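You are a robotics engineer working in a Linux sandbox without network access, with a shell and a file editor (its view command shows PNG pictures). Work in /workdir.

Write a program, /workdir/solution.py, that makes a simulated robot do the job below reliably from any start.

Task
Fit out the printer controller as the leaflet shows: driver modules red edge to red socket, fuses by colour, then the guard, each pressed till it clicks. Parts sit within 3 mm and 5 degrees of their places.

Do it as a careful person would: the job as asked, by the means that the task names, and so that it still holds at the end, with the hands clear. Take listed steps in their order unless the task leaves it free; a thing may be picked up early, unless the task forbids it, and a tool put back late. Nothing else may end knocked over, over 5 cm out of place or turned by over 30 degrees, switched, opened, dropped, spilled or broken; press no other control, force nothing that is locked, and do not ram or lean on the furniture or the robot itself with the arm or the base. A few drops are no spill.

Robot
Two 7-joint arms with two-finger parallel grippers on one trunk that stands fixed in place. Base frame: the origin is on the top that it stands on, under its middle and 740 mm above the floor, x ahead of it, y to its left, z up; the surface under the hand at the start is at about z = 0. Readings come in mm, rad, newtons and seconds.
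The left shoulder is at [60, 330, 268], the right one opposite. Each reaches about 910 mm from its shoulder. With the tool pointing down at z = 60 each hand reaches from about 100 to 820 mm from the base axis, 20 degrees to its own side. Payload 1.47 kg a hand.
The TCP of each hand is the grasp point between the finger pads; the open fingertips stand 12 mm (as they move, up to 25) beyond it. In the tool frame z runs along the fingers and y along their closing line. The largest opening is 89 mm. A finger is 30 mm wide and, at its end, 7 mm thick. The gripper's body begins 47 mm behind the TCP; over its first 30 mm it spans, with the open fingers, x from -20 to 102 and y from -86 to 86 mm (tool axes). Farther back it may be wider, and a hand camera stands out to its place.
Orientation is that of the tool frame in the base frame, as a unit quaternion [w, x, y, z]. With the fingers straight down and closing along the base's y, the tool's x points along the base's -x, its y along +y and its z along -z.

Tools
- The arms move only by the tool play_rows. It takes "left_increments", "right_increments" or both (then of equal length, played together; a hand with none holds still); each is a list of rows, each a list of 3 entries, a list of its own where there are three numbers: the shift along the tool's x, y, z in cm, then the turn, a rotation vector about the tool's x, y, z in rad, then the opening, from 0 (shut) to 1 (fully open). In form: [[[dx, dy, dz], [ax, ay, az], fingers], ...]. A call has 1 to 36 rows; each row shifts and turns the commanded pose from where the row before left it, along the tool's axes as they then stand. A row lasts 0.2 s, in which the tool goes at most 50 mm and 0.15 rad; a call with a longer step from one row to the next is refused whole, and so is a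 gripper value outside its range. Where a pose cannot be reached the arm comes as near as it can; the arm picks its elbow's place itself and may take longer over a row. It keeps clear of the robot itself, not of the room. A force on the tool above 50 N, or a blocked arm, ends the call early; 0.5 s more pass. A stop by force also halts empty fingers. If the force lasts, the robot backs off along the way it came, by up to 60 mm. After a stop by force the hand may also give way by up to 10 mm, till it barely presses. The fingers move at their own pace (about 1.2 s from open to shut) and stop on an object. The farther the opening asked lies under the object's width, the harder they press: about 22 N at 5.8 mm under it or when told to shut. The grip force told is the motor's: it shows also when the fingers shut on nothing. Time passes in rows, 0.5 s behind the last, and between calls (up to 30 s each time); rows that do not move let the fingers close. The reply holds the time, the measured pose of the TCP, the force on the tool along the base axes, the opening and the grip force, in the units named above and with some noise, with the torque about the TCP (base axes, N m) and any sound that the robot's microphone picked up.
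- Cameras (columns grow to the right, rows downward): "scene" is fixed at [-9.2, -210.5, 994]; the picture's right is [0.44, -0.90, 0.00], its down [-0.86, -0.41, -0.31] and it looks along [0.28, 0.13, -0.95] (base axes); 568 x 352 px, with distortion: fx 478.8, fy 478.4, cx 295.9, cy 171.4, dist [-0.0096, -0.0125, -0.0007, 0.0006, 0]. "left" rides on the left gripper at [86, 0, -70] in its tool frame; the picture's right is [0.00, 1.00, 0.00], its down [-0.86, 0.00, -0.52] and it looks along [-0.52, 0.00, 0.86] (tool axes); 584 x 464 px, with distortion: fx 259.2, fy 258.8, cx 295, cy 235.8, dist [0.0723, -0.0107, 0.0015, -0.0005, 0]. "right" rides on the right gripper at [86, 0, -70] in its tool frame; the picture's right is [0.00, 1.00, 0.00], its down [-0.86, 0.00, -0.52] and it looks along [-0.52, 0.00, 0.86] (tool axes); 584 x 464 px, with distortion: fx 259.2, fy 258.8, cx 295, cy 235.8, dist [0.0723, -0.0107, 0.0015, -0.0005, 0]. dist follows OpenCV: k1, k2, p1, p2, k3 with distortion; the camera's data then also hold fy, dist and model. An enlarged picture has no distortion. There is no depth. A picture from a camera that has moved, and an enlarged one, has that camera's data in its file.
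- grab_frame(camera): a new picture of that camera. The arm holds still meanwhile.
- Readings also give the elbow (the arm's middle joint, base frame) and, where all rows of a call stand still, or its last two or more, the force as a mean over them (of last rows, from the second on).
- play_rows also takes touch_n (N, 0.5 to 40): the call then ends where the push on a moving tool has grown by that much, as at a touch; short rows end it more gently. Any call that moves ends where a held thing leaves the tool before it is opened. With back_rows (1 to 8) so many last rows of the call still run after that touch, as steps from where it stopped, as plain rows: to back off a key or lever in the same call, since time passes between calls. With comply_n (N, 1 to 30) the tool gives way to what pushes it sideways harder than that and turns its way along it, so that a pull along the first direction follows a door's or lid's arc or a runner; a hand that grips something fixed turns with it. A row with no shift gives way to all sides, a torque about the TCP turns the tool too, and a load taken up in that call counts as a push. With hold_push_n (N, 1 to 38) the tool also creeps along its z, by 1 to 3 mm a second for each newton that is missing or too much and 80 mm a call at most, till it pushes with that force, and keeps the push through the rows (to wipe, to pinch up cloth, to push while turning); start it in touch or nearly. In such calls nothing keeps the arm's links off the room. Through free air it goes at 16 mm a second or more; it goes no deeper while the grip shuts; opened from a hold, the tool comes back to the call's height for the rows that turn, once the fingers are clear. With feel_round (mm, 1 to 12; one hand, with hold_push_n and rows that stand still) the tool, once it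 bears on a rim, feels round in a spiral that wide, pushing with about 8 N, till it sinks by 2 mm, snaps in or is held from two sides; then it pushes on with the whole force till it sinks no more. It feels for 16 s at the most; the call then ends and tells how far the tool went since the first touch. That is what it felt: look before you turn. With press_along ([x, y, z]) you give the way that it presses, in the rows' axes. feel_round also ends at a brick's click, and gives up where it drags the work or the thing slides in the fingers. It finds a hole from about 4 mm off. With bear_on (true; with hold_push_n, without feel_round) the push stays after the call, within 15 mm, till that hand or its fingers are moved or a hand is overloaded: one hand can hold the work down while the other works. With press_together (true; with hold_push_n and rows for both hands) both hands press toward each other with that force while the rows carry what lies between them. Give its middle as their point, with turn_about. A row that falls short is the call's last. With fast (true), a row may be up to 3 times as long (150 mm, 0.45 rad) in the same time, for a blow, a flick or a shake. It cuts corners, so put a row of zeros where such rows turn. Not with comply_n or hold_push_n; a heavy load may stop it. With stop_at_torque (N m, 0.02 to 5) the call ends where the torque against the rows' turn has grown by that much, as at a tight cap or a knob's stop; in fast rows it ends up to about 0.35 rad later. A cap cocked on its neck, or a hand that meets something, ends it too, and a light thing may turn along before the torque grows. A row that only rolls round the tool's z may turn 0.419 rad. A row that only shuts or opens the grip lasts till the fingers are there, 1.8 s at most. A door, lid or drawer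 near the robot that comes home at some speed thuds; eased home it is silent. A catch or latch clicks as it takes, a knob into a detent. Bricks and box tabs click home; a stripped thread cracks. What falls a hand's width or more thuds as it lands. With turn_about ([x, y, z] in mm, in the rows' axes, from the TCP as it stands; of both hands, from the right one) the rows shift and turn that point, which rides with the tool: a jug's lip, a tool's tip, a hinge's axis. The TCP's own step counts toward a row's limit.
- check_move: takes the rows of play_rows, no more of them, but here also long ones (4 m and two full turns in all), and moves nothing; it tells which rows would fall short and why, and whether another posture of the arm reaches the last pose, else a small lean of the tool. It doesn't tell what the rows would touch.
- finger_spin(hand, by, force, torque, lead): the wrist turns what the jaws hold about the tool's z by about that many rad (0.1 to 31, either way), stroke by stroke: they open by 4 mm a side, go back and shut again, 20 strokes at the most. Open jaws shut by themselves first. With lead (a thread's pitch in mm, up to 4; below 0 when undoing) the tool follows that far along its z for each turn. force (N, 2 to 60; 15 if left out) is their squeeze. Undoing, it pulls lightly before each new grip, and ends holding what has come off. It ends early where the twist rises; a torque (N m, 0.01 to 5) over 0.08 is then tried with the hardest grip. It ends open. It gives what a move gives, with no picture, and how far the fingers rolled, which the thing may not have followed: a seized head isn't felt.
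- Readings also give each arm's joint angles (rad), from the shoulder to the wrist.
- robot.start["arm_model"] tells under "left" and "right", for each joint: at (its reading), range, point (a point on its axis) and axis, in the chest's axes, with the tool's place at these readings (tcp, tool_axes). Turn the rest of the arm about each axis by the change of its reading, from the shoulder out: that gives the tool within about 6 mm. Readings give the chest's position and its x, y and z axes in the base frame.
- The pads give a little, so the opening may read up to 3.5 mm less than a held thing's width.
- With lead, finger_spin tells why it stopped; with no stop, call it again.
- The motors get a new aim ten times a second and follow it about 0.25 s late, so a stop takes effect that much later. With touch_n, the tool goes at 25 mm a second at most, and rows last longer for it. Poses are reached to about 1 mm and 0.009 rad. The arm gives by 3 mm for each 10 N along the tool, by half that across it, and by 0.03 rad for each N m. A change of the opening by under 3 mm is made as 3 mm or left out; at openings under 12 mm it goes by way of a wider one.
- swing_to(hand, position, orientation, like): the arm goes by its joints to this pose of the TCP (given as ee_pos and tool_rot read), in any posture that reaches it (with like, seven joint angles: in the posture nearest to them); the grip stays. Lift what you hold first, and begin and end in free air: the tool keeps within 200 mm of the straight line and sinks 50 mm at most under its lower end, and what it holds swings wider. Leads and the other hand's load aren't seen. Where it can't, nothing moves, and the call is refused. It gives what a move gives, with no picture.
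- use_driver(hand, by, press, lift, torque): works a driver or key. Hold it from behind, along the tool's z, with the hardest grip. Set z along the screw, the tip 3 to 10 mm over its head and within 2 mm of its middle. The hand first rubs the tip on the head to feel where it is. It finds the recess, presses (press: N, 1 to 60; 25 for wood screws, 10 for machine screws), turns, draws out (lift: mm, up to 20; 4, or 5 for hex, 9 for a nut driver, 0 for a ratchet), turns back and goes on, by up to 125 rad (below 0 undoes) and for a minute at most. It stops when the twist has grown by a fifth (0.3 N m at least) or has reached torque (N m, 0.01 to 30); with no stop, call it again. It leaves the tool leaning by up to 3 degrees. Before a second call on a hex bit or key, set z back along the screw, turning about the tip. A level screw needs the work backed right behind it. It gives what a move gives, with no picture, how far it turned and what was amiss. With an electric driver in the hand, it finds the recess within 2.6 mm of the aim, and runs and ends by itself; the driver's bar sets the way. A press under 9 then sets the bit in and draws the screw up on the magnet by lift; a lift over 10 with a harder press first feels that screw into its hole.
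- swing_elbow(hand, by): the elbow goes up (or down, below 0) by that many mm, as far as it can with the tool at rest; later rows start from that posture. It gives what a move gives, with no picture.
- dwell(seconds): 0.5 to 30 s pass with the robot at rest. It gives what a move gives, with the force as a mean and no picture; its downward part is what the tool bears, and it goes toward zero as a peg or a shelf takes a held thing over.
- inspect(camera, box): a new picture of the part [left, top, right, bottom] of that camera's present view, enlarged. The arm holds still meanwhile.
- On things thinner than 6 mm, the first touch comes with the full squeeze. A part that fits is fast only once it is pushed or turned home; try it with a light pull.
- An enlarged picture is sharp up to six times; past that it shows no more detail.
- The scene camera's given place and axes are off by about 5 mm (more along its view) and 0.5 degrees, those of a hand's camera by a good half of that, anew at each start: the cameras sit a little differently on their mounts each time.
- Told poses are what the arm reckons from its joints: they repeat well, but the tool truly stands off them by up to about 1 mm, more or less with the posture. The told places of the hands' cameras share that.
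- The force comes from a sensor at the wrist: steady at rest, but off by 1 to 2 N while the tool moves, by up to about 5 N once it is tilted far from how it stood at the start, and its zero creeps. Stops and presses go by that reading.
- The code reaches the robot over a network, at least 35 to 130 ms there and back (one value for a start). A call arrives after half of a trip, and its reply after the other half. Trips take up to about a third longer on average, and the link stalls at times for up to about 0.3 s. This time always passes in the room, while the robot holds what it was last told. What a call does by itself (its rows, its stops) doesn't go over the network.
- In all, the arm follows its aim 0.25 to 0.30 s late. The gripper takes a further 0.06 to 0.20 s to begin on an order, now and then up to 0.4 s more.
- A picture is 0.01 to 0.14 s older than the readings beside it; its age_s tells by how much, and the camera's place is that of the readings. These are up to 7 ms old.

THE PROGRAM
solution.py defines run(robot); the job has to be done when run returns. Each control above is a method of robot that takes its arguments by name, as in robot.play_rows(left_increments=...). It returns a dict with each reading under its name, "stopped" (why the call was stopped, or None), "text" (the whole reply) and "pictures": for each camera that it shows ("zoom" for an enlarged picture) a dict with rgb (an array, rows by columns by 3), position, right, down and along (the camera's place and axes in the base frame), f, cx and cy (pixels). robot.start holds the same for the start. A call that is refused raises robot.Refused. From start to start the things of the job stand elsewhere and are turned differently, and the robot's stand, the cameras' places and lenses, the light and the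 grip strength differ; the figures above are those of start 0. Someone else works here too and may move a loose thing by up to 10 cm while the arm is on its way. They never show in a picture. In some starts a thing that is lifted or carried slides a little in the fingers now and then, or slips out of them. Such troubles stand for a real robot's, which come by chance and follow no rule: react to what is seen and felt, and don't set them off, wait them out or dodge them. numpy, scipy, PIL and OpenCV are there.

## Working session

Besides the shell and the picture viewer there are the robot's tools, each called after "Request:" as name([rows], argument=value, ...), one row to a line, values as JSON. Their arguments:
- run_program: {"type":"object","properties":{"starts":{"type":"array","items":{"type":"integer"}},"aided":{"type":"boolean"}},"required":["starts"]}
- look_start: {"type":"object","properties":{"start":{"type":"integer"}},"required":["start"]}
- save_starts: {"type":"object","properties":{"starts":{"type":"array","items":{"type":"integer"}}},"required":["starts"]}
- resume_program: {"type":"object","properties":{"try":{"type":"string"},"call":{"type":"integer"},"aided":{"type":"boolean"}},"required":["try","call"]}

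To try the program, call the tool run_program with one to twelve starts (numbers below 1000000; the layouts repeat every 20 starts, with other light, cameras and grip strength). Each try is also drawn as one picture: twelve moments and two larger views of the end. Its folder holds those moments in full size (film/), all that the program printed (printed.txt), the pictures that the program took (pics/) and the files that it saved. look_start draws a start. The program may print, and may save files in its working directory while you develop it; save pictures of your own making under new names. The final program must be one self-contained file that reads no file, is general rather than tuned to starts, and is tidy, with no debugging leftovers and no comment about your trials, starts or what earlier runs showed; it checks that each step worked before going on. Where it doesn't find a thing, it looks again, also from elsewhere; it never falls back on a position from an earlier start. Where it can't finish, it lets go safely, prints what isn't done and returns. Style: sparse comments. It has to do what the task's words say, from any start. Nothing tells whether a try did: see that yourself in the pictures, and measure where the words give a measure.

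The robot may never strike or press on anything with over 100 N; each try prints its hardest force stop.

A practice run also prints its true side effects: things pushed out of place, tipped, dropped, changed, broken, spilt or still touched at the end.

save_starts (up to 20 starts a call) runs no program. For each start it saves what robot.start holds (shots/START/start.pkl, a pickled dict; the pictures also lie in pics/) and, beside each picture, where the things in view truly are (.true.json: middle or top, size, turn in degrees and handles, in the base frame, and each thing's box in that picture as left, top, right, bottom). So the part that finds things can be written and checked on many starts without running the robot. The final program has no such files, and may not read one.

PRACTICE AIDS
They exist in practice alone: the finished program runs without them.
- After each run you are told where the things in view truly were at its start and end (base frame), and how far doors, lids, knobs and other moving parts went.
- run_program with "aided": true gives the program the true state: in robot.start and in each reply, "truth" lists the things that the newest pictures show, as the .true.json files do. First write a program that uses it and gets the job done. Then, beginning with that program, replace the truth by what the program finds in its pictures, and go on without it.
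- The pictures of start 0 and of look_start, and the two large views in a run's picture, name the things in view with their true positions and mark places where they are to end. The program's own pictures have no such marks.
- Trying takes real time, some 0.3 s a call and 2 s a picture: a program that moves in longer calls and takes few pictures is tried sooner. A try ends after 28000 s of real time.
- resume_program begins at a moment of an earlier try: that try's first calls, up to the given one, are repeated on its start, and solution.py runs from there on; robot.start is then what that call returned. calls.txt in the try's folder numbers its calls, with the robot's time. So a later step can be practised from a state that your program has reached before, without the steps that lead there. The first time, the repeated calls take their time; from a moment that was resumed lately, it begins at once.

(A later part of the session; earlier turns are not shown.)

```bash
cd /workdir; ls dev; wc -l dev/p*.py; cat dev/build.sh
```

```text
base.py
build.sh
ctl.pkl
ctl2.pkl
ed.py
eng0.py
lg.sh
lg2.sh
m_board.py
m_ctl.py
m_ctl2.py
m_guard.py
m_parts.py
mont.py
p1_geo.py
p2_models.py
p3_vis.py
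p4_arm.py
p5_task.py
p6_job.py
parts0.pkl
pics.py
rect.py
show.py
t1.py
t_115.py
t_56.py
t_88.py
t_88b.py
t_a.py
t_aside.py
t_b.py
t_b2.py
t_b3.py
t_bias.py
t_blobs.py
t_c72.py
t_cal.py
t_cal2.py
t_common.py
t_cover.py
t_dbg.py
t_dims.py
t_f121.py
t_f121b.py
t_fitdims.py
t_fk.py
t_fling.py
t_fly.py
t_g.py
t_gd.py
t_grasp2.py
t_hand.py
t_haze.py
t_home.py
t_lay.py
t_loc.py
t_met.py
t_opt.py
t_opt2.py
t_opt3.py
t_parts.py
t_plan.py
t_risk.py
t_risk2.py
t_scene.py
t_screen.py
t_seat.py
t_shove.py
t_slip.py
t_speck.py
t_spots.py
t_stand.py
t_stat.py
t_stat2.py
t_stat3.py
t_sw.py
t_top.py
t_touch.py
x1.py
x10.py
x11.py
x12.py
x13.py
x14.py
x2.py
x3.py
x4.py
x5.py
x6.py
x7.py
x8.py
x9.py
x_common.py
x_res.py
  139 dev/p1_geo.py
  253 dev/p2_models.py
  300 dev/p3_vis.py
  238 dev/p4_arm.py
  225 dev/p5_task.py
  500 dev/p6_job.py
    7 dev/pics.py
 1662 total
#!/bin/bash
# build.sh [extra files] -> /workdir/solution.py
cd /workdir/dev; cat p[0-9]_*.py "$@" > ../solution.py
```

```bash
cd /workdir/dev; cat p1_geo.py p2_models.py
```

```text
"""Fits out the printer controller: four driver modules, two fuses, then the guard.

Lengths are in mm. Poses are 4x4 matrices. Things are modelled as sets of boxes; they are found
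by colour, measured by fitting the models' edges to enlarged pictures, and turned upright by
setting them down and gripping them anew.
"""
import collections
import contextlib
import copy
import functools
import itertools

import cv2
import numpy as np
from scipy.ndimage import maximum_filter1d
from scipy.optimize import least_squares
from scipy.spatial.transform import Rotation

X, Y, Z = EYE = np.eye(3)
rad, norm, inv = np.radians, np.linalg.norm, np.linalg.inv
rng = np.random.default_rng(0)


# ---------------------------------------------------------------- geometry

def turn(vector):
    return Rotation.from_rotvec(vector).as_matrix()


def turn_vector(R):
    return Rotation.from_matrix(R).as_rotvec()


def unit(v):
    return v / (norm(v, axis=-1, keepdims=True) + 1e-12)


def angle(a, b):
    return np.degrees(np.arccos(np.clip(np.sum(unit(a) * unit(b), -1), -1, 1)))


def pose(R=EYE, t=(0, 0, 0)):
    R, t = np.asarray(R, float), np.asarray(t, float)
    T = np.zeros(np.broadcast_shapes(R.shape[:-2], t.shape[:-1]) + (4, 4))
    T[..., :3, :3], T[..., :3, 3], T[..., 3, 3] = R, t, 1
    return T


def shift(t):
    return pose(EYE, t)


def apply(T, points):
    return np.asarray(points, float) @ T[:3, :3].T + T[:3, 3]


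def nudge(T, step, about):
    """T shifted by step[:3] and turned by step[3:] round its own point `about`."""
    R = turn(step[..., 3:]) @ T[..., :3, :3]
    return pose(R, T[..., :3, 3] + (T[..., :3, :3] - R) @ about + step[..., :3])


def apart(A, B, about=(0, 0, 0)):
    return (norm(apply(A, about) - apply(B, about)),
            np.degrees(norm(turn_vector(A[:3, :3].T @ B[:3, :3]))))


def alike(A, B):
    """For each pair of poses, whether they lie within some 20 mm and 20 degrees of each other."""
    return np.abs((A - B) * (60, 60, 60, 1)).max((-2, -1)) < 20


def align(a, b):
    """The least turn that takes direction a to b."""
    return turn(unit(np.cross(a, b)) * rad(angle(a, b))[..., None])


def sphere(n):
    k = np.arange(n) + 0.5
    z, a = 1 - 2 * k / n, k * np.pi * (3 - 5 ** 0.5)
    return np.stack([np.sqrt(1 - z * z) * np.cos(a), np.sqrt(1 - z * z) * np.sin(a), z], 1)


def grid(*axes):
    return np.stack(np.meshgrid(*axes, indexing="ij"), -1).reshape(-1, len(axes)).astype(float)


def ray_hits(origins, ways, boxes):
    """How far each ray runs to each box (centre, half size); inf where it misses."""
    near, far = -np.inf, np.inf
    for k in range(3):
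        rate = 1 / np.where(np.abs(ways[:, k]) < 1e-9, 1e-9, ways[:, k])[:, None]
        middle = (boxes[:, k] - origins[:, k, None]) * rate
        reach = boxes[:, 3 + k] * np.abs(rate)
        near, far = np.maximum(near, middle - reach), np.minimum(far, middle + reach)
    return np.where((near <= far) & (far > 0), near, np.inf)


def first_hit(origins, ways, shapes):
    """How far each ray runs to the nearest of the shapes (pose, boxes)."""
    runs = np.full(len(ways), np.inf)
    for T, boxes in shapes:
        runs = np.minimum(runs, ray_hits(apply(inv(T), origins), ways @ T[:3, :3], boxes).min(1))
    return runs


def clearance(poses, boxes, obstacles, cap=3.0):
    """How far the boxes, at each of the poses, stay from the obstacles (pose, boxes), up to cap."""
    least = np.full(len(poses), float(cap))
    for (T, fixed), first in itertools.product(obstacles, range(0, len(poses), 1500)):
        local = inv(T) @ poses[first:first + 1500]
        own = local[:, :3, :3].transpose(0, 2, 1)
        between = (boxes[:, :3] @ own + local[:, None, :3, 3])[:, :, None] - fixed[:, :3]
        gap = (np.abs(between) - (boxes[:, 3:] @ np.abs(own))[:, :, None] - fixed[:, 3:]).max(-1)
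        n, k, m = np.nonzero(gap < cap)
        crossed = unit(np.cross(own[n][:, :, None], EYE) + 1e-6).reshape(-1, 9, 3)
        axes = np.concatenate([own[n], crossed], 1)
        more = (np.abs(axes @ between[n, k, m, :, None]) - np.abs(axes) @ fixed[m, 3:, None]
                - np.abs(axes @ local[n, :3, :3]) @ boxes[k, 3:, None])
        np.minimum.at(least, first + n, np.maximum(gap[n, k, m], more.max((1, 2))))
    return least


def corners(boxes):
    return boxes[:, None, :3] + boxes[:, None, 3:] * grid(*[(-1, 1)] * 3)


def grown(boxes, by):
    return boxes + np.repeat([0, by], 3)


def lowest(T, boxes):
    return (T[..., 2, :3] @ corners(boxes).reshape(-1, 3).T).min(-1) + T[..., 2, 3]


def raised(T, by):
    return shift(np.multiply.outer(by, Z)) @ T


# ---------------------------------------------------------------- models

PAINTS = ["blue", "gold", "red", "black", "grey", "pins", "green", "orange", "wood", "paper",
          "not green", "not wood", "not paper"]
DIRECTIONS, NOTHING, HALF_TURN = sphere(500), np.zeros((0, 6)), pose(turn(Z * np.pi))
ATTITUDES = np.array([turn(Z * a) @ align(up, Z) for up in sphere(150) for a in rad(np.arange(0, 360, 15))])
# A box that the pads may pinch along an axis, and wider boxes that they must then miss.
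Hold = collections.namedtuple("Hold", "axis centre size keep_off cost for_pressing")


class Model:
    """Boxes, with sample points along their edges and painted points on their faces."""

    def __init__(self, name, spacing, centre=(0, 0, 0)):
        self.name, self.colour, self.spacing = name, name.split()[0], spacing
        self.centre = np.array(centre, float)
        self.boxes, self.glass, self.edges, self.pitch = NOTHING, NOTHING, np.zeros((0, 14)), np.inf
        self.painted, self.marks, self.faces = np.zeros((0, 7)), np.zeros((0, 4)), None
        self.holds, self.rests, self.prongs, self.grain = [], [], 0, 1.0
        self.span, self.sights = 60, [((0, 0, 2), 70)]
        self.attitudes, self.turns = ATTITUDES, [np.eye(4), HALF_TURN]

    @property
    def solid(self):
        return self.painted[:, :6] if len(self.painted) else self.boxes

    @property
    def bulk(self):
        return np.vstack([self.solid, self.glass])

    def line(self, middle, along, half, n1=Z, n2=Z, rounding=0.0):
        n = max(1, round(2 * half / self.spacing))
        half = max(half - 0.3 - rounding, 0.01)
        rows = [[*(middle + along * half * ((2 * k + 1) / n - 1)), *along, *n1, *n2, rounding, self.pitch]
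                for k in range(n)]
        self.edges = np.vstack([self.edges, rows])

    def box(self, centre, size, paint=None, rounding=0.0, edges="all"):
        centre, half = np.array(centre, float), np.array(size) / 2
        self.boxes = np.vstack([self.boxes, [*centre, *half]])
        if paint:
            self.paint(centre, size, paint)
        for a, i, j in itertools.product(range(3), (-1, 1), (-1, 1)):
            n1, n2 = EYE[a - 1] * i, EYE[a - 2] * j
            if edges == "all" or edges == "upper" and min(n1[2], n2[2]) >= 0 or edges == "upright" and a == 2:
                self.line(centre + (n1 + n2) * half, EYE[a], half[a], n1, n2, rounding)

    def paint(self, centre, size, paint):
        self.painted = np.vstack([self.painted, [*centre, *np.array(size) / 2, PAINTS.index(paint)]])

    def outline(self, centre, width, length, corner=0):
        for side in (-1, 1):
            self.line(np.array(centre) + Y * side * length / 2, X, width / 2 - corner)
            self.line(np.array(centre) + X * side * width / 2, Y, length / 2 - corner)

    def mark(self, points, paint):
        self.marks = np.vstack([self.marks, np.c_[points, np.full(len(points), PAINTS.index(paint))]])

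    def hold(self, axis, centre, size, keep_off=NOTHING, cost=0.0, for_pressing=False):
        self.holds.append(Hold(axis, np.array(centre, float), np.array(size, float), keep_off, cost, for_pressing))

    def seen_from(self, ways):
        """For each viewing direction the painted points in sight: x, y, z, paint (-1 pads)."""
        if len(self.marks):
            return np.where(ways[:, 2, None, None] < -0.2, self.marks, -1).astype(np.float32)
        if self.faces is None:
            reach = norm(corners(self.solid) - self.centre, axis=2).max()
            sheet = grid(*[np.linspace(-reach, reach, 34)] * 2, [-60])
            self.grain, seen = (2 * reach / 33) ** 2, []
            for way in DIRECTIONS:
                origins = self.centre + sheet @ align(Z, way).T
                runs = ray_hits(origins, np.tile(way, (len(sheet), 1)), self.painted)
                hit = np.isfinite(runs.min(1))
                seen.append(np.c_[origins[hit] + runs.min(1)[hit, None] * way,
                                  self.painted[runs.argmin(1)[hit], 6]])
            self.faces = np.full((len(seen), max(map(len, seen)), 4), -1, np.float32)
            for face, points in zip(self.faces, seen):
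                face[:len(points)] = points
        return self.faces[(ways @ DIRECTIONS.T).argmax(1)]

    def contour(self, eye, reach=0):
        """The edge points in sight from `eye` with no like edge within `reach`, and their directions."""
        edges = self.edges[self.edges[:, 13] > 3 * reach]
        at, along, n1, n2 = (edges[:, k:k + 3] for k in (0, 3, 6, 9))
        ray = unit(eye - at)
        f1, f2 = (ray * n1).sum(1), (ray * n2).sum(1)
        out = unit(np.cross(along, ray))
        out *= np.sign((out * (n1 + n2)).sum(1))[:, None]
        out = np.where(((f1 > 0) & (f2 > 0))[:, None], unit(n1 + n2), out)
        ok = (np.maximum(f1, f2) > 0.1) & ((np.minimum(f1, f2) < 0) | (edges[:, 12] < 1))
        ok[ok] = np.isinf(ray_hits((at + 0.06 * (n1 + n2))[ok], ray[ok], self.boxes)).all(1)
        return (at + edges[:, 12:13] * (out - n1 - n2))[ok], along[ok]


class Thing:
    """A model at a pose. With a carrier (an arm, the controller) it rides along."""

    def __init__(self, model, T, carrier=None):
        self.model, self.carrier = model, carrier
        self.pose = T

    @property
    def pose(self):
        return self.carrier.pose @ self.local if self.carrier else self.local

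    @pose.setter
    def pose(self, T):
        self.local = inv(self.carrier.pose) @ T if self.carrier else T

    @property
    def centre(self):
        return apply(self.pose, self.model.centre)

    @property
    def shape(self):
        return self.pose, self.model.solid


def make_module(colour):
    """Origin between the headers' undersides; the red edge lies at -x."""
    m = Model(colour + " module", 1.2, (0, 0, 10.6))
    m.box((0, 0, 3.3), (15.3, 20.4, 1.6), "grey", 0.1)
    for side, paint in ((-1, "red"), (1, "black")):
        m.box((6.55 * side, 0, 1.25), (2.2, 20.2, 2.5), paint, 0.1)
        m.box((7 * side, 0, 4.7), (1.3, 20.2, 1.2), paint, 0.1)
        m.paint((6.35 * side, 0, -3), (0.7, 18.5, 6), "pins")
        for k in range(8):
            m.box((6.35 * side, 2.54 * (k - 3.5), -3), (0.7, 0.7, 6), edges="upright")
    m.box((0, 0, 5.55), (12, 15, 2.9), rounding=0.1)
    for k in range(6):
        m.box((0, 2.77 * (k - 2.5), 12), (12, 1.15, 10), rounding=0.1)
    m.paint((0, 0, 10.55), (12, 15, 12.9), colour)
    base = np.array([[0, 0, 0, 7.65, 10.2, 6]])
    for axis, cost in ((0, 0.2), (1, 0)):
        m.hold(axis, (0, 0, 10.55), (12, 15, 12.9), base, cost, True)
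        m.hold(axis, (0, 0, 2.5), (15.3, 20.4, 4), cost=0.7)
    m.hold(2, (0, 0, 5.5), (13.4, 15, 23), cost=0.6)
    m.rests = rad([97 * Y, -97 * Y, 102 * X, -102 * X])
    m.prongs, m.turns = 6, [np.eye(4)]
    return m


def make_fuse(colour):
    """Origin under the body, between the blades."""
    m = Model(colour + " fuse", 0.8, (0, 0, 6.3))
    m.box((0, 0, 5.25), (18.7, 4, 10.5), colour, 0.55)
    m.box((0, 0, 11.5), (19.25, 5.5, 2), colour, 0.55)
    for side in (-1, 1):
        m.box((4.62 * side, 0, -3.25), (5.1, 0.65, 6.5), "grey", 0.1)
    m.hold(0, (0, 0, 8.5), (19.2, 4.6, 8))
    m.hold(1, (0, 0, 9), (19, 5.4, 7), for_pressing=True)
    m.hold(2, (0, 0, 3), (14.5, 0.65, 19), cost=2.2)
    m.rests = rad([86 * X, -86 * X])
    m.prongs = 6.5
    return m


SOCKETS = [(x, 22, 8.8) for x in (-48, -16, 16, 48)]
HOLDERS = [(-52, -24, 8.7), (-16, -24, 8.7)]
POSTS = grid((-83, 83), (-44, 44))
STANDS = [(-30, 55, 8.4), (30, 55, 8.4)]
GUARD_SEAT = (0, 0, 32)


def make_controller():
    """Origin on top of the circuit board, in its middle."""
    m = Model("controller", 2.0)
    m.box((0, 0, -0.8), (150, 84, 1.6))
    m.box((0, 0, -24), (200, 110, 32), edges=None)
    for x, y, z in SOCKETS:
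        for side in (-1, 1):
            m.pitch = 4
            m.box((x + 6.35 * side, y, z / 2), (4, 22.6, z), rounding=0.2, edges="upper")
            m.pitch = 1.8
            for k in range(8):
                m.outline((x + 6.35 * side, y + 2.54 * (k - 3.5), z + 0.02), 1.39, 1.39)
        m.box((x, 38.5, 4), (12, 5, 8), edges=None)
        m.mark(grid([x - 6.35], y + np.linspace(-9, 9, 10), [z]), "red")
    for (x, y, z), colour in zip(HOLDERS, ("red", "blue")):
        m.pitch = 5
        m.box((x, y, z / 2), (23.9, 8.8, z), rounding=0.5, edges="upper")
        m.box((x, -35, -0.05), (24.2, 8.2, 0.2), edges=None)
        m.pitch = 2.5
        for side in (-1, 1):
            m.outline((x + 4.65 * side, y, z + 0.02), 5.9, 1.8)
        m.mark(grid(x + np.array([-10, -9, 9, 10]), (-37, -35, -33), [0]), colour)
    m.box((21, -19, 0.85), (13.8, 13.8, 1.7), edges=None)
    m.box((59.4, -19, 6), (11, 24, 12), edges=None)
    m.box((43, -18, 5), (8, 20, 10), edges=None)
    for x, y in POSTS:
        m.box((x, y, 15.5), (9, 9, 47), edges=None)
        m.mark(grid([x], [y], np.linspace(0, 30, 8)), "orange")
    m.mark(grid(np.linspace(-70, 70, 15), (-8, -2, 4), [0]), "green")
    m.mark(grid((-71, 71), np.linspace(-30, 30, 7), [0]), "green")
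    m.mark(grid((-80, 80), np.linspace(-30, 30, 7), [0]), "not green")
    m.mark(grid(np.linspace(-60, 60, 9), (-47, 47), [0]), "not green")
    return m


def make_board():
    """The board that the parts come on. Origin on its top, in the middle."""
    m = Model("board", 2.0)
    m.box((0, 0, -4.5), (130, 150, 9), rounding=0.5, edges="upper")
    for x, y in grid((-30, 30), (-35, 15)):
        m.box((x, y, 5.2), (10.2, 24, 10.4), rounding=0.5, edges="upper")
        m.mark(grid([x], y + np.linspace(-8, 8, 5), [9]), "not wood")
    for x, y, z in STANDS:
        for side in (-1, 1):
            m.box((x, y + 3.4 * side, z / 2), (22, 5, z), rounding=0.4, edges="upper")
        m.mark(grid(x + np.linspace(-8, 8, 5), (y - 3, y + 3), [7]), "not wood")
    m.mark(grid((-60, -48, -10, 0, 10, 48, 60), np.linspace(-70, 70, 9), [0]), "wood")
    m.mark(grid((-77, -70, 70, 77), np.linspace(-70, 70, 7), [0]), "not wood")
    m.mark(grid(np.linspace(-60, 60, 7), (-87, -80, 80, 87), [0]), "not wood")
    return m


def make_leaflet():
    """Origin in the middle of the lower edge; y runs up the sheet."""
    m = Model("leaflet", 4.0)
    m.outline((0, 148.5, 0.02), 420, 297)
    m.box((0, 148.5, -45), (420, 297, 90), edges=None)
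    m.mark(grid(np.linspace(-205, 205, 18), (3, 14, 130, 150, 290), [0]), "paper")
    m.mark(grid((-207, -196, 196, 207), np.linspace(10, 280, 12), [0]), "paper")
    m.mark(grid(np.linspace(-205, 205, 18), (-18, -7), [0]), "not paper")
    m.mark(grid((-228, -217, 217, 228), np.linspace(10, 280, 12), [0]), "not paper")
    return m


def make_guard():
    """Origin in the middle of the clear plate's underside."""
    m = Model("orange guard", 1.0, (0, 0, 13))
    m.box((0, 0, 13.1), (47.8, 13.5, 17.6), "orange", 2.3)
    m.pitch, m.spacing = 2, 5
    m.outline((0, 0, 4), 181.5, 103.8, corner=7)
    for (x, y), a in itertools.product(POSTS, np.arange(16) * np.pi / 8):
        m.line(np.array([x + 3 * np.cos(a), y + 3 * np.sin(a), 4]), turn(Z * a) @ Y, 0.1)
    m.glass = np.array([[0, 0, 2, 91, 52, 2.0]])
    m.hold(1, (0, 0, 14), (26, 14, 12), m.glass, for_pressing=True)
    m.hold(0, (0, 0, 14), (47.8, 10, 12), m.glass, 0.6, for_pressing=True)
    m.attitudes = np.vstack([ATTITUDES[ATTITUDES[:, 2, 2] > 0.75], turn(np.outer(rad(np.arange(0, 360, 6)), Z))])
    m.prongs, m.span = 7, 130
    m.sights = [((0, 0, 10), 120)] + [((x, y, 0), 60) for x, y in POSTS]
    return m


TABLE = np.eye(4), np.array([[300, 0, -50, 1500, 1500, 50.0]])
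CONTROLLER, BOARD, LEAFLET, GUARD = make_controller(), make_board(), make_leaflet(), make_guard()
LYING = {CONTROLLER: shift(Z * 39.2), LEAFLET: pose(turn(X * rad(63.2))), BOARD: shift(Z * 8.6)}
BLUE_MODULE, GOLD_MODULE = make_module("blue"), make_module("gold")
RED_FUSE, BLUE_FUSE = make_fuse("red"), make_fuse("blue")
STEPS = list(zip([BLUE_MODULE] * 3 + [GOLD_MODULE, RED_FUSE, BLUE_FUSE, GUARD], SOCKETS + HOLDERS + [GUARD_SEAT]))
```

```bash
cd /workdir/dev; cat p3_vis.py
```

```text
# ---------------------------------------------------------------- vision

def ramp(value, low, high):
    return np.clip((value - low) / (high - low), 0, 1)


def colours(rgb):
    """How much each pixel looks like each colour, from 0 to 1. The table counts as neutral grey."""
    r, g, b = cv2.split(cv2.GaussianBlur(rgb, (0, 0), 1.0))

    def over(p, q):
        return (p - q) / (p + q + 10)

    warm, yellow = over(r, g), over(g, b)
    low, high = np.minimum(np.minimum(r, g), b), np.maximum(np.maximum(r, g), b)
    return {"blue": ramp(over(b, r), 0.1, 0.22) * ramp(over(b, g), 0.04, 0.12),
            "gold": ramp(yellow, 0.3, 0.42) * ramp(warm, 0.35, 0.27) * ramp(warm, -0.03, 0.04),
            "red": ramp(warm, 0.18, 0.3) * ramp(yellow - 0.15 * warm, 0.16, 0.06),
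            "green": ramp(over(g, np.maximum(r, b)), 0.06, 0.16),
            "orange": ramp(warm, 0.24, 0.32) * ramp(yellow, 0.08, 0.18),
            "wood": ramp(over(r, b), 0.12, 0.2) * ramp(yellow, 0.42, 0.34) * ramp(warm, 0.28, 0.22),
            "plain": ramp(over(high, low), 0.27, 0.17),
            "paper": ramp(over(r, b), 0.025, 0.05) * ramp(over(high, low), 0.18, 0.13) * ramp(low, 45, 65),
            "light": high / np.median(high)}


def balance(view):
    """Gains that make the table, the largest plain surface, neutral."""
    plain = view.rgb[(view.colour["plain"] > 0.9) & (view.colour["light"] > 0.6)]
    return 1 / np.median(plain / (plain.mean(1, keepdims=True) + 0.01), 0)


class View:
    """An enlarged picture, its camera's pose, and the shapes that stand in the way of sight."""

    def __init__(self, picture, camera, gains, screens):
        self.pose, self.f, self.middle = camera, picture["f"], np.array([picture["cx"], picture["cy"]])
        self.rgb = (picture["rgb"] * gains).astype(np.float32)
        self.size = np.array(self.rgb.shape[1::-1])
        self.soft = cv2.GaussianBlur(np.sqrt(self.rgb / 255), (0, 0), 0.8)
        self.colour = colours(self.rgb)
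        self.screens, self.maps, self.depth, self.slack = list(screens), None, None, 0

    @property
    def eye(self):
        return self.pose[:3, 3]

    def past(self, shapes, slack=0):
        """The same view with more in the way, and with colours counted up to `slack` mm off."""
        view = copy.copy(self)
        view.screens, view.maps, view.slack = self.screens + list(shapes), None, slack
        return view

    def project(self, points):
        q = (points - self.eye) @ self.pose[:3, :3]
        return q[..., :2] / np.maximum(q[..., 2:], 1) * self.f + self.middle

    def ray(self, pixels):
        flat = (np.asarray(pixels, float) - self.middle) / self.f
        return unit(np.concatenate([flat, np.ones_like(flat[..., :1])], -1) @ self.pose[:3, :3].T)

    def inside(self, pixels, margin=0):
        return ((pixels >= margin) & (pixels <= self.size - 1 - margin)).all(-1)

    def clear(self, points):
        ways = unit(self.eye - points)
        return first_hit(points, ways, self.screens) > norm(points - self.eye, axis=1)

    def uncovered(self, shapes, depth=np.inf):
        """1 for each pixel in which none of the shapes lies nearer than `depth`, else 0."""
        rows, columns = np.arange(2, self.size[1], 4), np.arange(2, self.size[0], 4)
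        rays = self.ray(grid(rows, columns)[:, ::-1])
        free = first_hit(np.tile(self.eye, (len(rays), 1)), rays, shapes) >= depth
        return cv2.resize(free.reshape(len(rows), -1).astype(np.float32), tuple(self.size))

    def paint_maps(self, depth):
        """Per paint, the evidence of each pixel; none where something nearer than `depth` hides it."""
        if self.maps is None:
            c, scale, self.depth = self.colour, self.f / depth, depth
            dark = ramp(c["light"], 0.75, 0.5)
            maps = {k: 2 * c[k] - 1 for k in ("blue", "gold", "red", "orange", "wood", "paper")}
            maps.update({"not " + k: -3 * c[k] for k in ("green", "wood", "paper")})
            maps["green"] = c["green"] - 0.2
            maps["black"] = c["plain"] * (0.3 + 1.2 * dark) - 0.8
            maps["grey"] = c["plain"] * (1.1 - 0.3 * dark) - 0.8
            maps["pins"] = np.minimum(1, 3.5 * cv2.GaussianBlur(c["gold"], (0, 0), 0.8 * scale)) - 0.5
            free, reach = self.uncovered(self.screens, depth), np.ones([2 * round(self.slack * scale) + 1] * 2)
            stack = [cv2.dilate(cv2.GaussianBlur(maps[k], (0, 0), max(0.7, 0.3 * scale)), reach) * free
                     for k in PAINTS]
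            self.maps = np.pad(np.stack(stack), ((0, 1), (1, 1), (1, 1)))
        return self.maps

    def contrast(self):
        """How much each pixel stands out from plain surroundings."""
        around = cv2.medianBlur(self.rgb.clip(0, 255).astype(np.uint8), 61).astype(np.float32)
        return colours(around)["plain"] * ramp(np.abs(self.rgb - around).max(2) / (around.max(2) + 10), 0.25, 0.45)

    def blobs(self, colours, known, ground):
        """Areas and places of the patches that the known shapes do not explain: of these colours, or of any."""
        free = self.uncovered(known)
        masks, least, gap = ([self.colour[name] for name in colours], 8, 3) if colours else ([self.contrast()], 180, 7)
        for mask in masks:
            mask = cv2.morphologyEx((mask * free > 0.5).astype(np.uint8), cv2.MORPH_CLOSE, np.ones((gap, gap)))
            _, _, stats, middles = cv2.connectedComponentsWithStats(mask)
            rays = self.ray(middles[1:])
            runs = first_hit(np.tile(self.eye, (len(rays), 1)), rays, ground) - 10
            areas = stats[1:, cv2.CC_STAT_AREA] * (runs / self.f) ** 2
            yield from (blob for blob in zip(areas, self.eye + rays * runs[:, None]) if least < blob[0] < 2500)


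def spots(views, colours, near, known):
    """For each colour that all the views see round `near`, the point where they see most of it."""
    steps, frees, found = grid(*[np.arange(-18, 19, 2)] * 3), [view.uncovered(known) for view in views], {}
    for colour in colours:
        votes = np.exp(-(steps ** 2).sum(1) / 900)
        for view, free in zip(views, frees):
            blurred = cv2.GaussianBlur(view.colour[colour] * free, (0, 0), 3.5 * view.f / norm(near - view.eye))
            votes = votes * cv2.remap(blurred, view.project(near + steps)[None].astype(np.float32), None, 1)[0]
        if votes.max() > 0.04 ** len(views):
            found[colour] = near + steps[votes.argmax()]
    return found


def paint_score(model, poses, views):
    total = np.zeros(len(poses))
    for view in views:
        local = (inv(view.pose) @ poses).astype(np.float32)
        centres = local[:, :3, :3] @ model.centre + local[:, :3, 3]
        maps = view.paint_maps(np.median(norm(centres, axis=1)))
        area = np.ones(len(poses)) if len(model.marks) else (view.depth / norm(centres, axis=1)) ** 2
        ways = np.einsum("nji,nj->ni", local[:, :3, :3], unit(centres))
        for k in range(0, len(poses), 500):
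            part, seen = local[k:k + 500], model.seen_from(ways[k:k + 500])
            q = seen[..., :3] @ part[:, :3, :3].transpose(0, 2, 1) + part[:, None, :3, 3]
            at = np.clip(q[..., :2] / np.maximum(q[..., 2:], 1) * view.f + view.middle + 1.5, 0, view.size + 1)
            at = at.astype(int)
            total[k:k + 500] += area[k:k + 500] * maps[seen[..., 3].astype(int), at[..., 1], at[..., 0]].sum(1)
    return total * model.grain


def climb(model, T, views, spread, rounds=7, count=120):
    """The pose near T whose paints agree best with the pictures. Rows of `spread` are search steps."""
    for k in range(rounds):
        steps = rng.normal(size=(count, len(spread))) @ spread * 0.72 ** k
        steps[0] = 0
        scores = paint_score(model, nudge(T, steps, model.centre), views)
        T = nudge(T, steps[np.argsort(-scores)[:count // 12]].mean(0), model.centre)
    return T, paint_score(model, T[None], views)[0]


def edge_matches(model, T, view, reach):
    """Model edge points, the picture's edges within `reach` mm of them, and how many were sought."""
    points, along = model.contour(apply(inv(T), view.eye), reach)
    world = apply(T, points)
    scale = view.f / norm(apply(T, model.centre) - view.eye)
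    span = max(2, round(reach * scale))
    at = view.project(world)
    way = view.project(world + along @ T[:3, :3].T) - at
    ok = view.inside(at, span + 3) & (norm(way, axis=1) > 0.3 * scale) & view.clear(world)
    points, at, way = points[ok], at[ok], unit(way[ok])
    normal = way[:, ::-1] * (-1, 1)
    if not len(at):
        return points, at, normal, 0
    steps = np.arange(-span - 2, span + 3)
    profile = 0
    for slide in (-0.25 * scale, 0, 0.25 * scale):
        where = (at[:, None] + steps[:, None] * normal[:, None] + slide * way[:, None]).astype(np.float32)
        profile = profile + cv2.remap(view.soft, where, None, cv2.INTER_LINEAR) / 3
    slope = norm(profile[:, 2:] - profile[:, :-2], axis=2) / 2
    peak = (slope[:, 1:-1] >= slope[:, 2:]) & (slope[:, 1:-1] > slope[:, :-2])
    best = (np.minimum(slope[:, 1:-1], 0.05) * peak * np.exp(-1.5 * (steps[2:-2] / span) ** 2)).argmax(1)
    rows = np.arange(len(best))
    before, top, after = (slope[rows, best + k] for k in range(3))
    offset = steps[2:-2][best] + 0.5 * (before - after) / np.minimum(before - 2 * top + after, -1e-6)
    ok = (top > 0.012) & peak[rows, best]
    return points[ok], (at + offset[:, None] * normal)[ok], normal[ok], len(at)


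def fit_edges(model, T, views, reaches=(1.2, 0.8, 0.6, 0.4, 0.3), free=np.eye(6), firmness=1e-3):
    """T refined on the pictures' edges, and the share of the model's edges that they bear out."""
    start = T
    for reach in reaches:
        matches = [edge_matches(model, T, view, reach) for view in views]
        for _ in range(3):
            rows, misses, pixel = [], [], []
            for view, (points, at, normal, _) in zip(views, matches):
                world = apply(T, points)
                across = unit(np.cross(view.ray(at), view.ray(at + normal[:, ::-1] * (1, -1))))
                rows.append(np.c_[across, np.cross(world - apply(T, model.centre), across)] @ free.T)
                misses.append(((view.eye - world) * across).sum(1))
                pixel.append(norm(world - view.eye, axis=1) / view.f)
            rows, misses, pixel = map(np.concatenate, (rows, misses, pixel))
            weights = 1 / (1 + (3 * misses / reach) ** 2) ** 2
            drift = np.r_[apply(T, model.centre) - apply(start, model.centre),
                          turn_vector(T[:3, :3] @ start[:3, :3].T)]
            prior = free * (firmness * np.array([1, 1, 1, 100, 100, 100]))
            step = np.linalg.solve((rows.T * weights) @ rows + prior @ free.T,
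                                   (rows.T * weights) @ misses - prior @ drift)
            T = nudge(T, step @ free, model.centre)
    sought = sum(match[3] for match in matches)
    return T, (np.abs(misses) < 0.06 + 0.7 * pixel).sum() / max(sought, 60)


def search_steps(model, T, view, size):
    depth = unit(apply(T, model.centre) - view.eye)
    return np.vstack([np.diag([1.3, 1.3, 1.3, 0.12, 0.12, 0.12]), [*(5 * depth), 0, 0, 0]]) * size


def settle(model, T, views, size=1.0):
    """A part's pose near T and its share of edges."""
    T = climb(model, T, views, search_steps(model, T, views[0], size))[0]
    T = fit_edges(model, T, views, np.geomspace(model.span / 50, 0.5, model.span // 15))[0]
    return T, np.mean([fit_edges(model, T, [view], (0.5, 0.3), firmness=5)[1] for view in views])


def way_round(model, T, views):
    """T or T after half a turn, whichever the paints bear out, and its paint score."""
    both = np.stack([T, T @ HALF_TURN])
    scores = paint_score(model, both, views)
    return both[scores.argmax()], scores.max() / len(views)


def distinct(poses, scores, count, gap):
    """The best poses that lie more than that many mm or degrees apart."""
    chosen = []
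    for k in np.argsort(-scores)[:400]:
        if len(chosen) < count and all(max(apart(poses[k], other)) > gap for other in chosen):
            chosen.append(poses[k])
    return chosen


def find_part(model, near, views):
    """The pose, share of edges and paint score of a part in any attitude whose colour is seen at `near`."""
    across, pull = 0.01 * EYE, 0.01 * model.attitudes @ model.centre
    for view in views:
        way = unit(near - view.eye)
        seen = model.seen_from(way @ model.attitudes)
        own = seen[..., 3:] == PAINTS.index(model.colour)
        middles = ((seen[..., :3] * own).sum(1) + model.centre) / (own.sum(1) + 1)
        flat = EYE - np.outer(way, way)
        across, pull = across + flat, pull + np.einsum("nij,nj->ni", model.attitudes, middles) @ flat
    poses = pose(model.attitudes, near - pull @ inv(across))
    chosen = distinct(poses, paint_score(model, poses, [view.past([], 0.8) for view in views]), 12, 28)
    rough = [climb(model, T, views, search_steps(model, T, views[0], 1.2), 5, 96) for T in chosen]
    rough.sort(key=lambda found: -found[1])
    finds = []
    for k in range(8):
        if k < 5 or 0.4 < max(finds, key=merit)[1] < 0.8:
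            T, share = settle(model, rough[k % len(rough)][0] if k < 5 else max(finds, key=merit)[0], views, 0.6)
            T, score = way_round(model, T, views)
            finds.append((T, share, score))
    return max(finds, key=merit)


def merit(found):
    return found[1] * max(found[2], 0) ** 0.5


def refit(model, T, views, spread, enough=0.85, tries=8, **options):
    """fit_edges from T and, while that falls short, from poses round it."""
    best = T, -1
    for k in range(tries):
        start = nudge(T, rng.normal(size=len(spread)) @ spread * min(k, 1), model.centre)
        best = max(best, fit_edges(model, start, views, **options), key=lambda fit: fit[1])
        if best[1] >= enough:
            break
    return best


def track(model, T, views, slides):
    """A part's pose near T and its share of edges. It may have moved by some of the steps in `slides`."""
    best = fit_edges(model, T, views, firmness=5)
    for size in (0.3, 0.6, 1, 2):
        if best[1] < 0.78:
            found = fit_edges(model, climb(model, T, views, slides * size, 5, 72)[0], views, firmness=5)
            best = found if found[1] > best[1] + 0.07 else best
    if best[1] >= 0.78:
        return best
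    # A lean towards the camera hardly moves the colours. It shows only as a clearly better fit of the edges.
    leans = nudge(T, grid((-0.75, 0, 0.75), np.linspace(-1.8, 1.8, 5)) @ slides[[0, -1]], model.centre)
    found = max((fit_edges(model, lean, views, firmness=5) for lean in leans), key=lambda fit: fit[1])
    return found if found[1] > max(best[1] + 0.11, 0.75) else best


LEVEL, UPRIGHT = np.eye(6)[[0, 1, 5]], np.eye(6)[[0, 1, 2, 5]]


def locate(model, views):
    """Where a big thing lies on the table: its pose, its share of edges and its paint score."""
    turns = turn(np.outer(rad(np.arange(0, 360, 9)), Z))
    poses = pose(turns[:, None], grid(np.arange(120, 620, 14), np.arange(-480, 360, 14), [0])).reshape(-1, 4, 4)
    poses = poses @ LYING[model]
    rough = distinct(poses, paint_score(model, poses, [view.past([], 7) for view in views]), 10, 30)
    spread = LEVEL * (1, 1, 0, 0, 0, 0.01)
    near = [view.past([], 2.5) for view in views]
    rough = [climb(model, climb(model, T, near, 8 * spread)[0], views, 2 * spread, 4) for T in rough]
    rough.sort(key=lambda found: -found[1])
    fits = [(*refit(model, T, views, 1.5 * spread, 0.7, reaches=(5, 3, 2, 1.5, 1), free=LEVEL), score)
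            for T, score in rough[:4]]
    return max(fits, key=merit)
```

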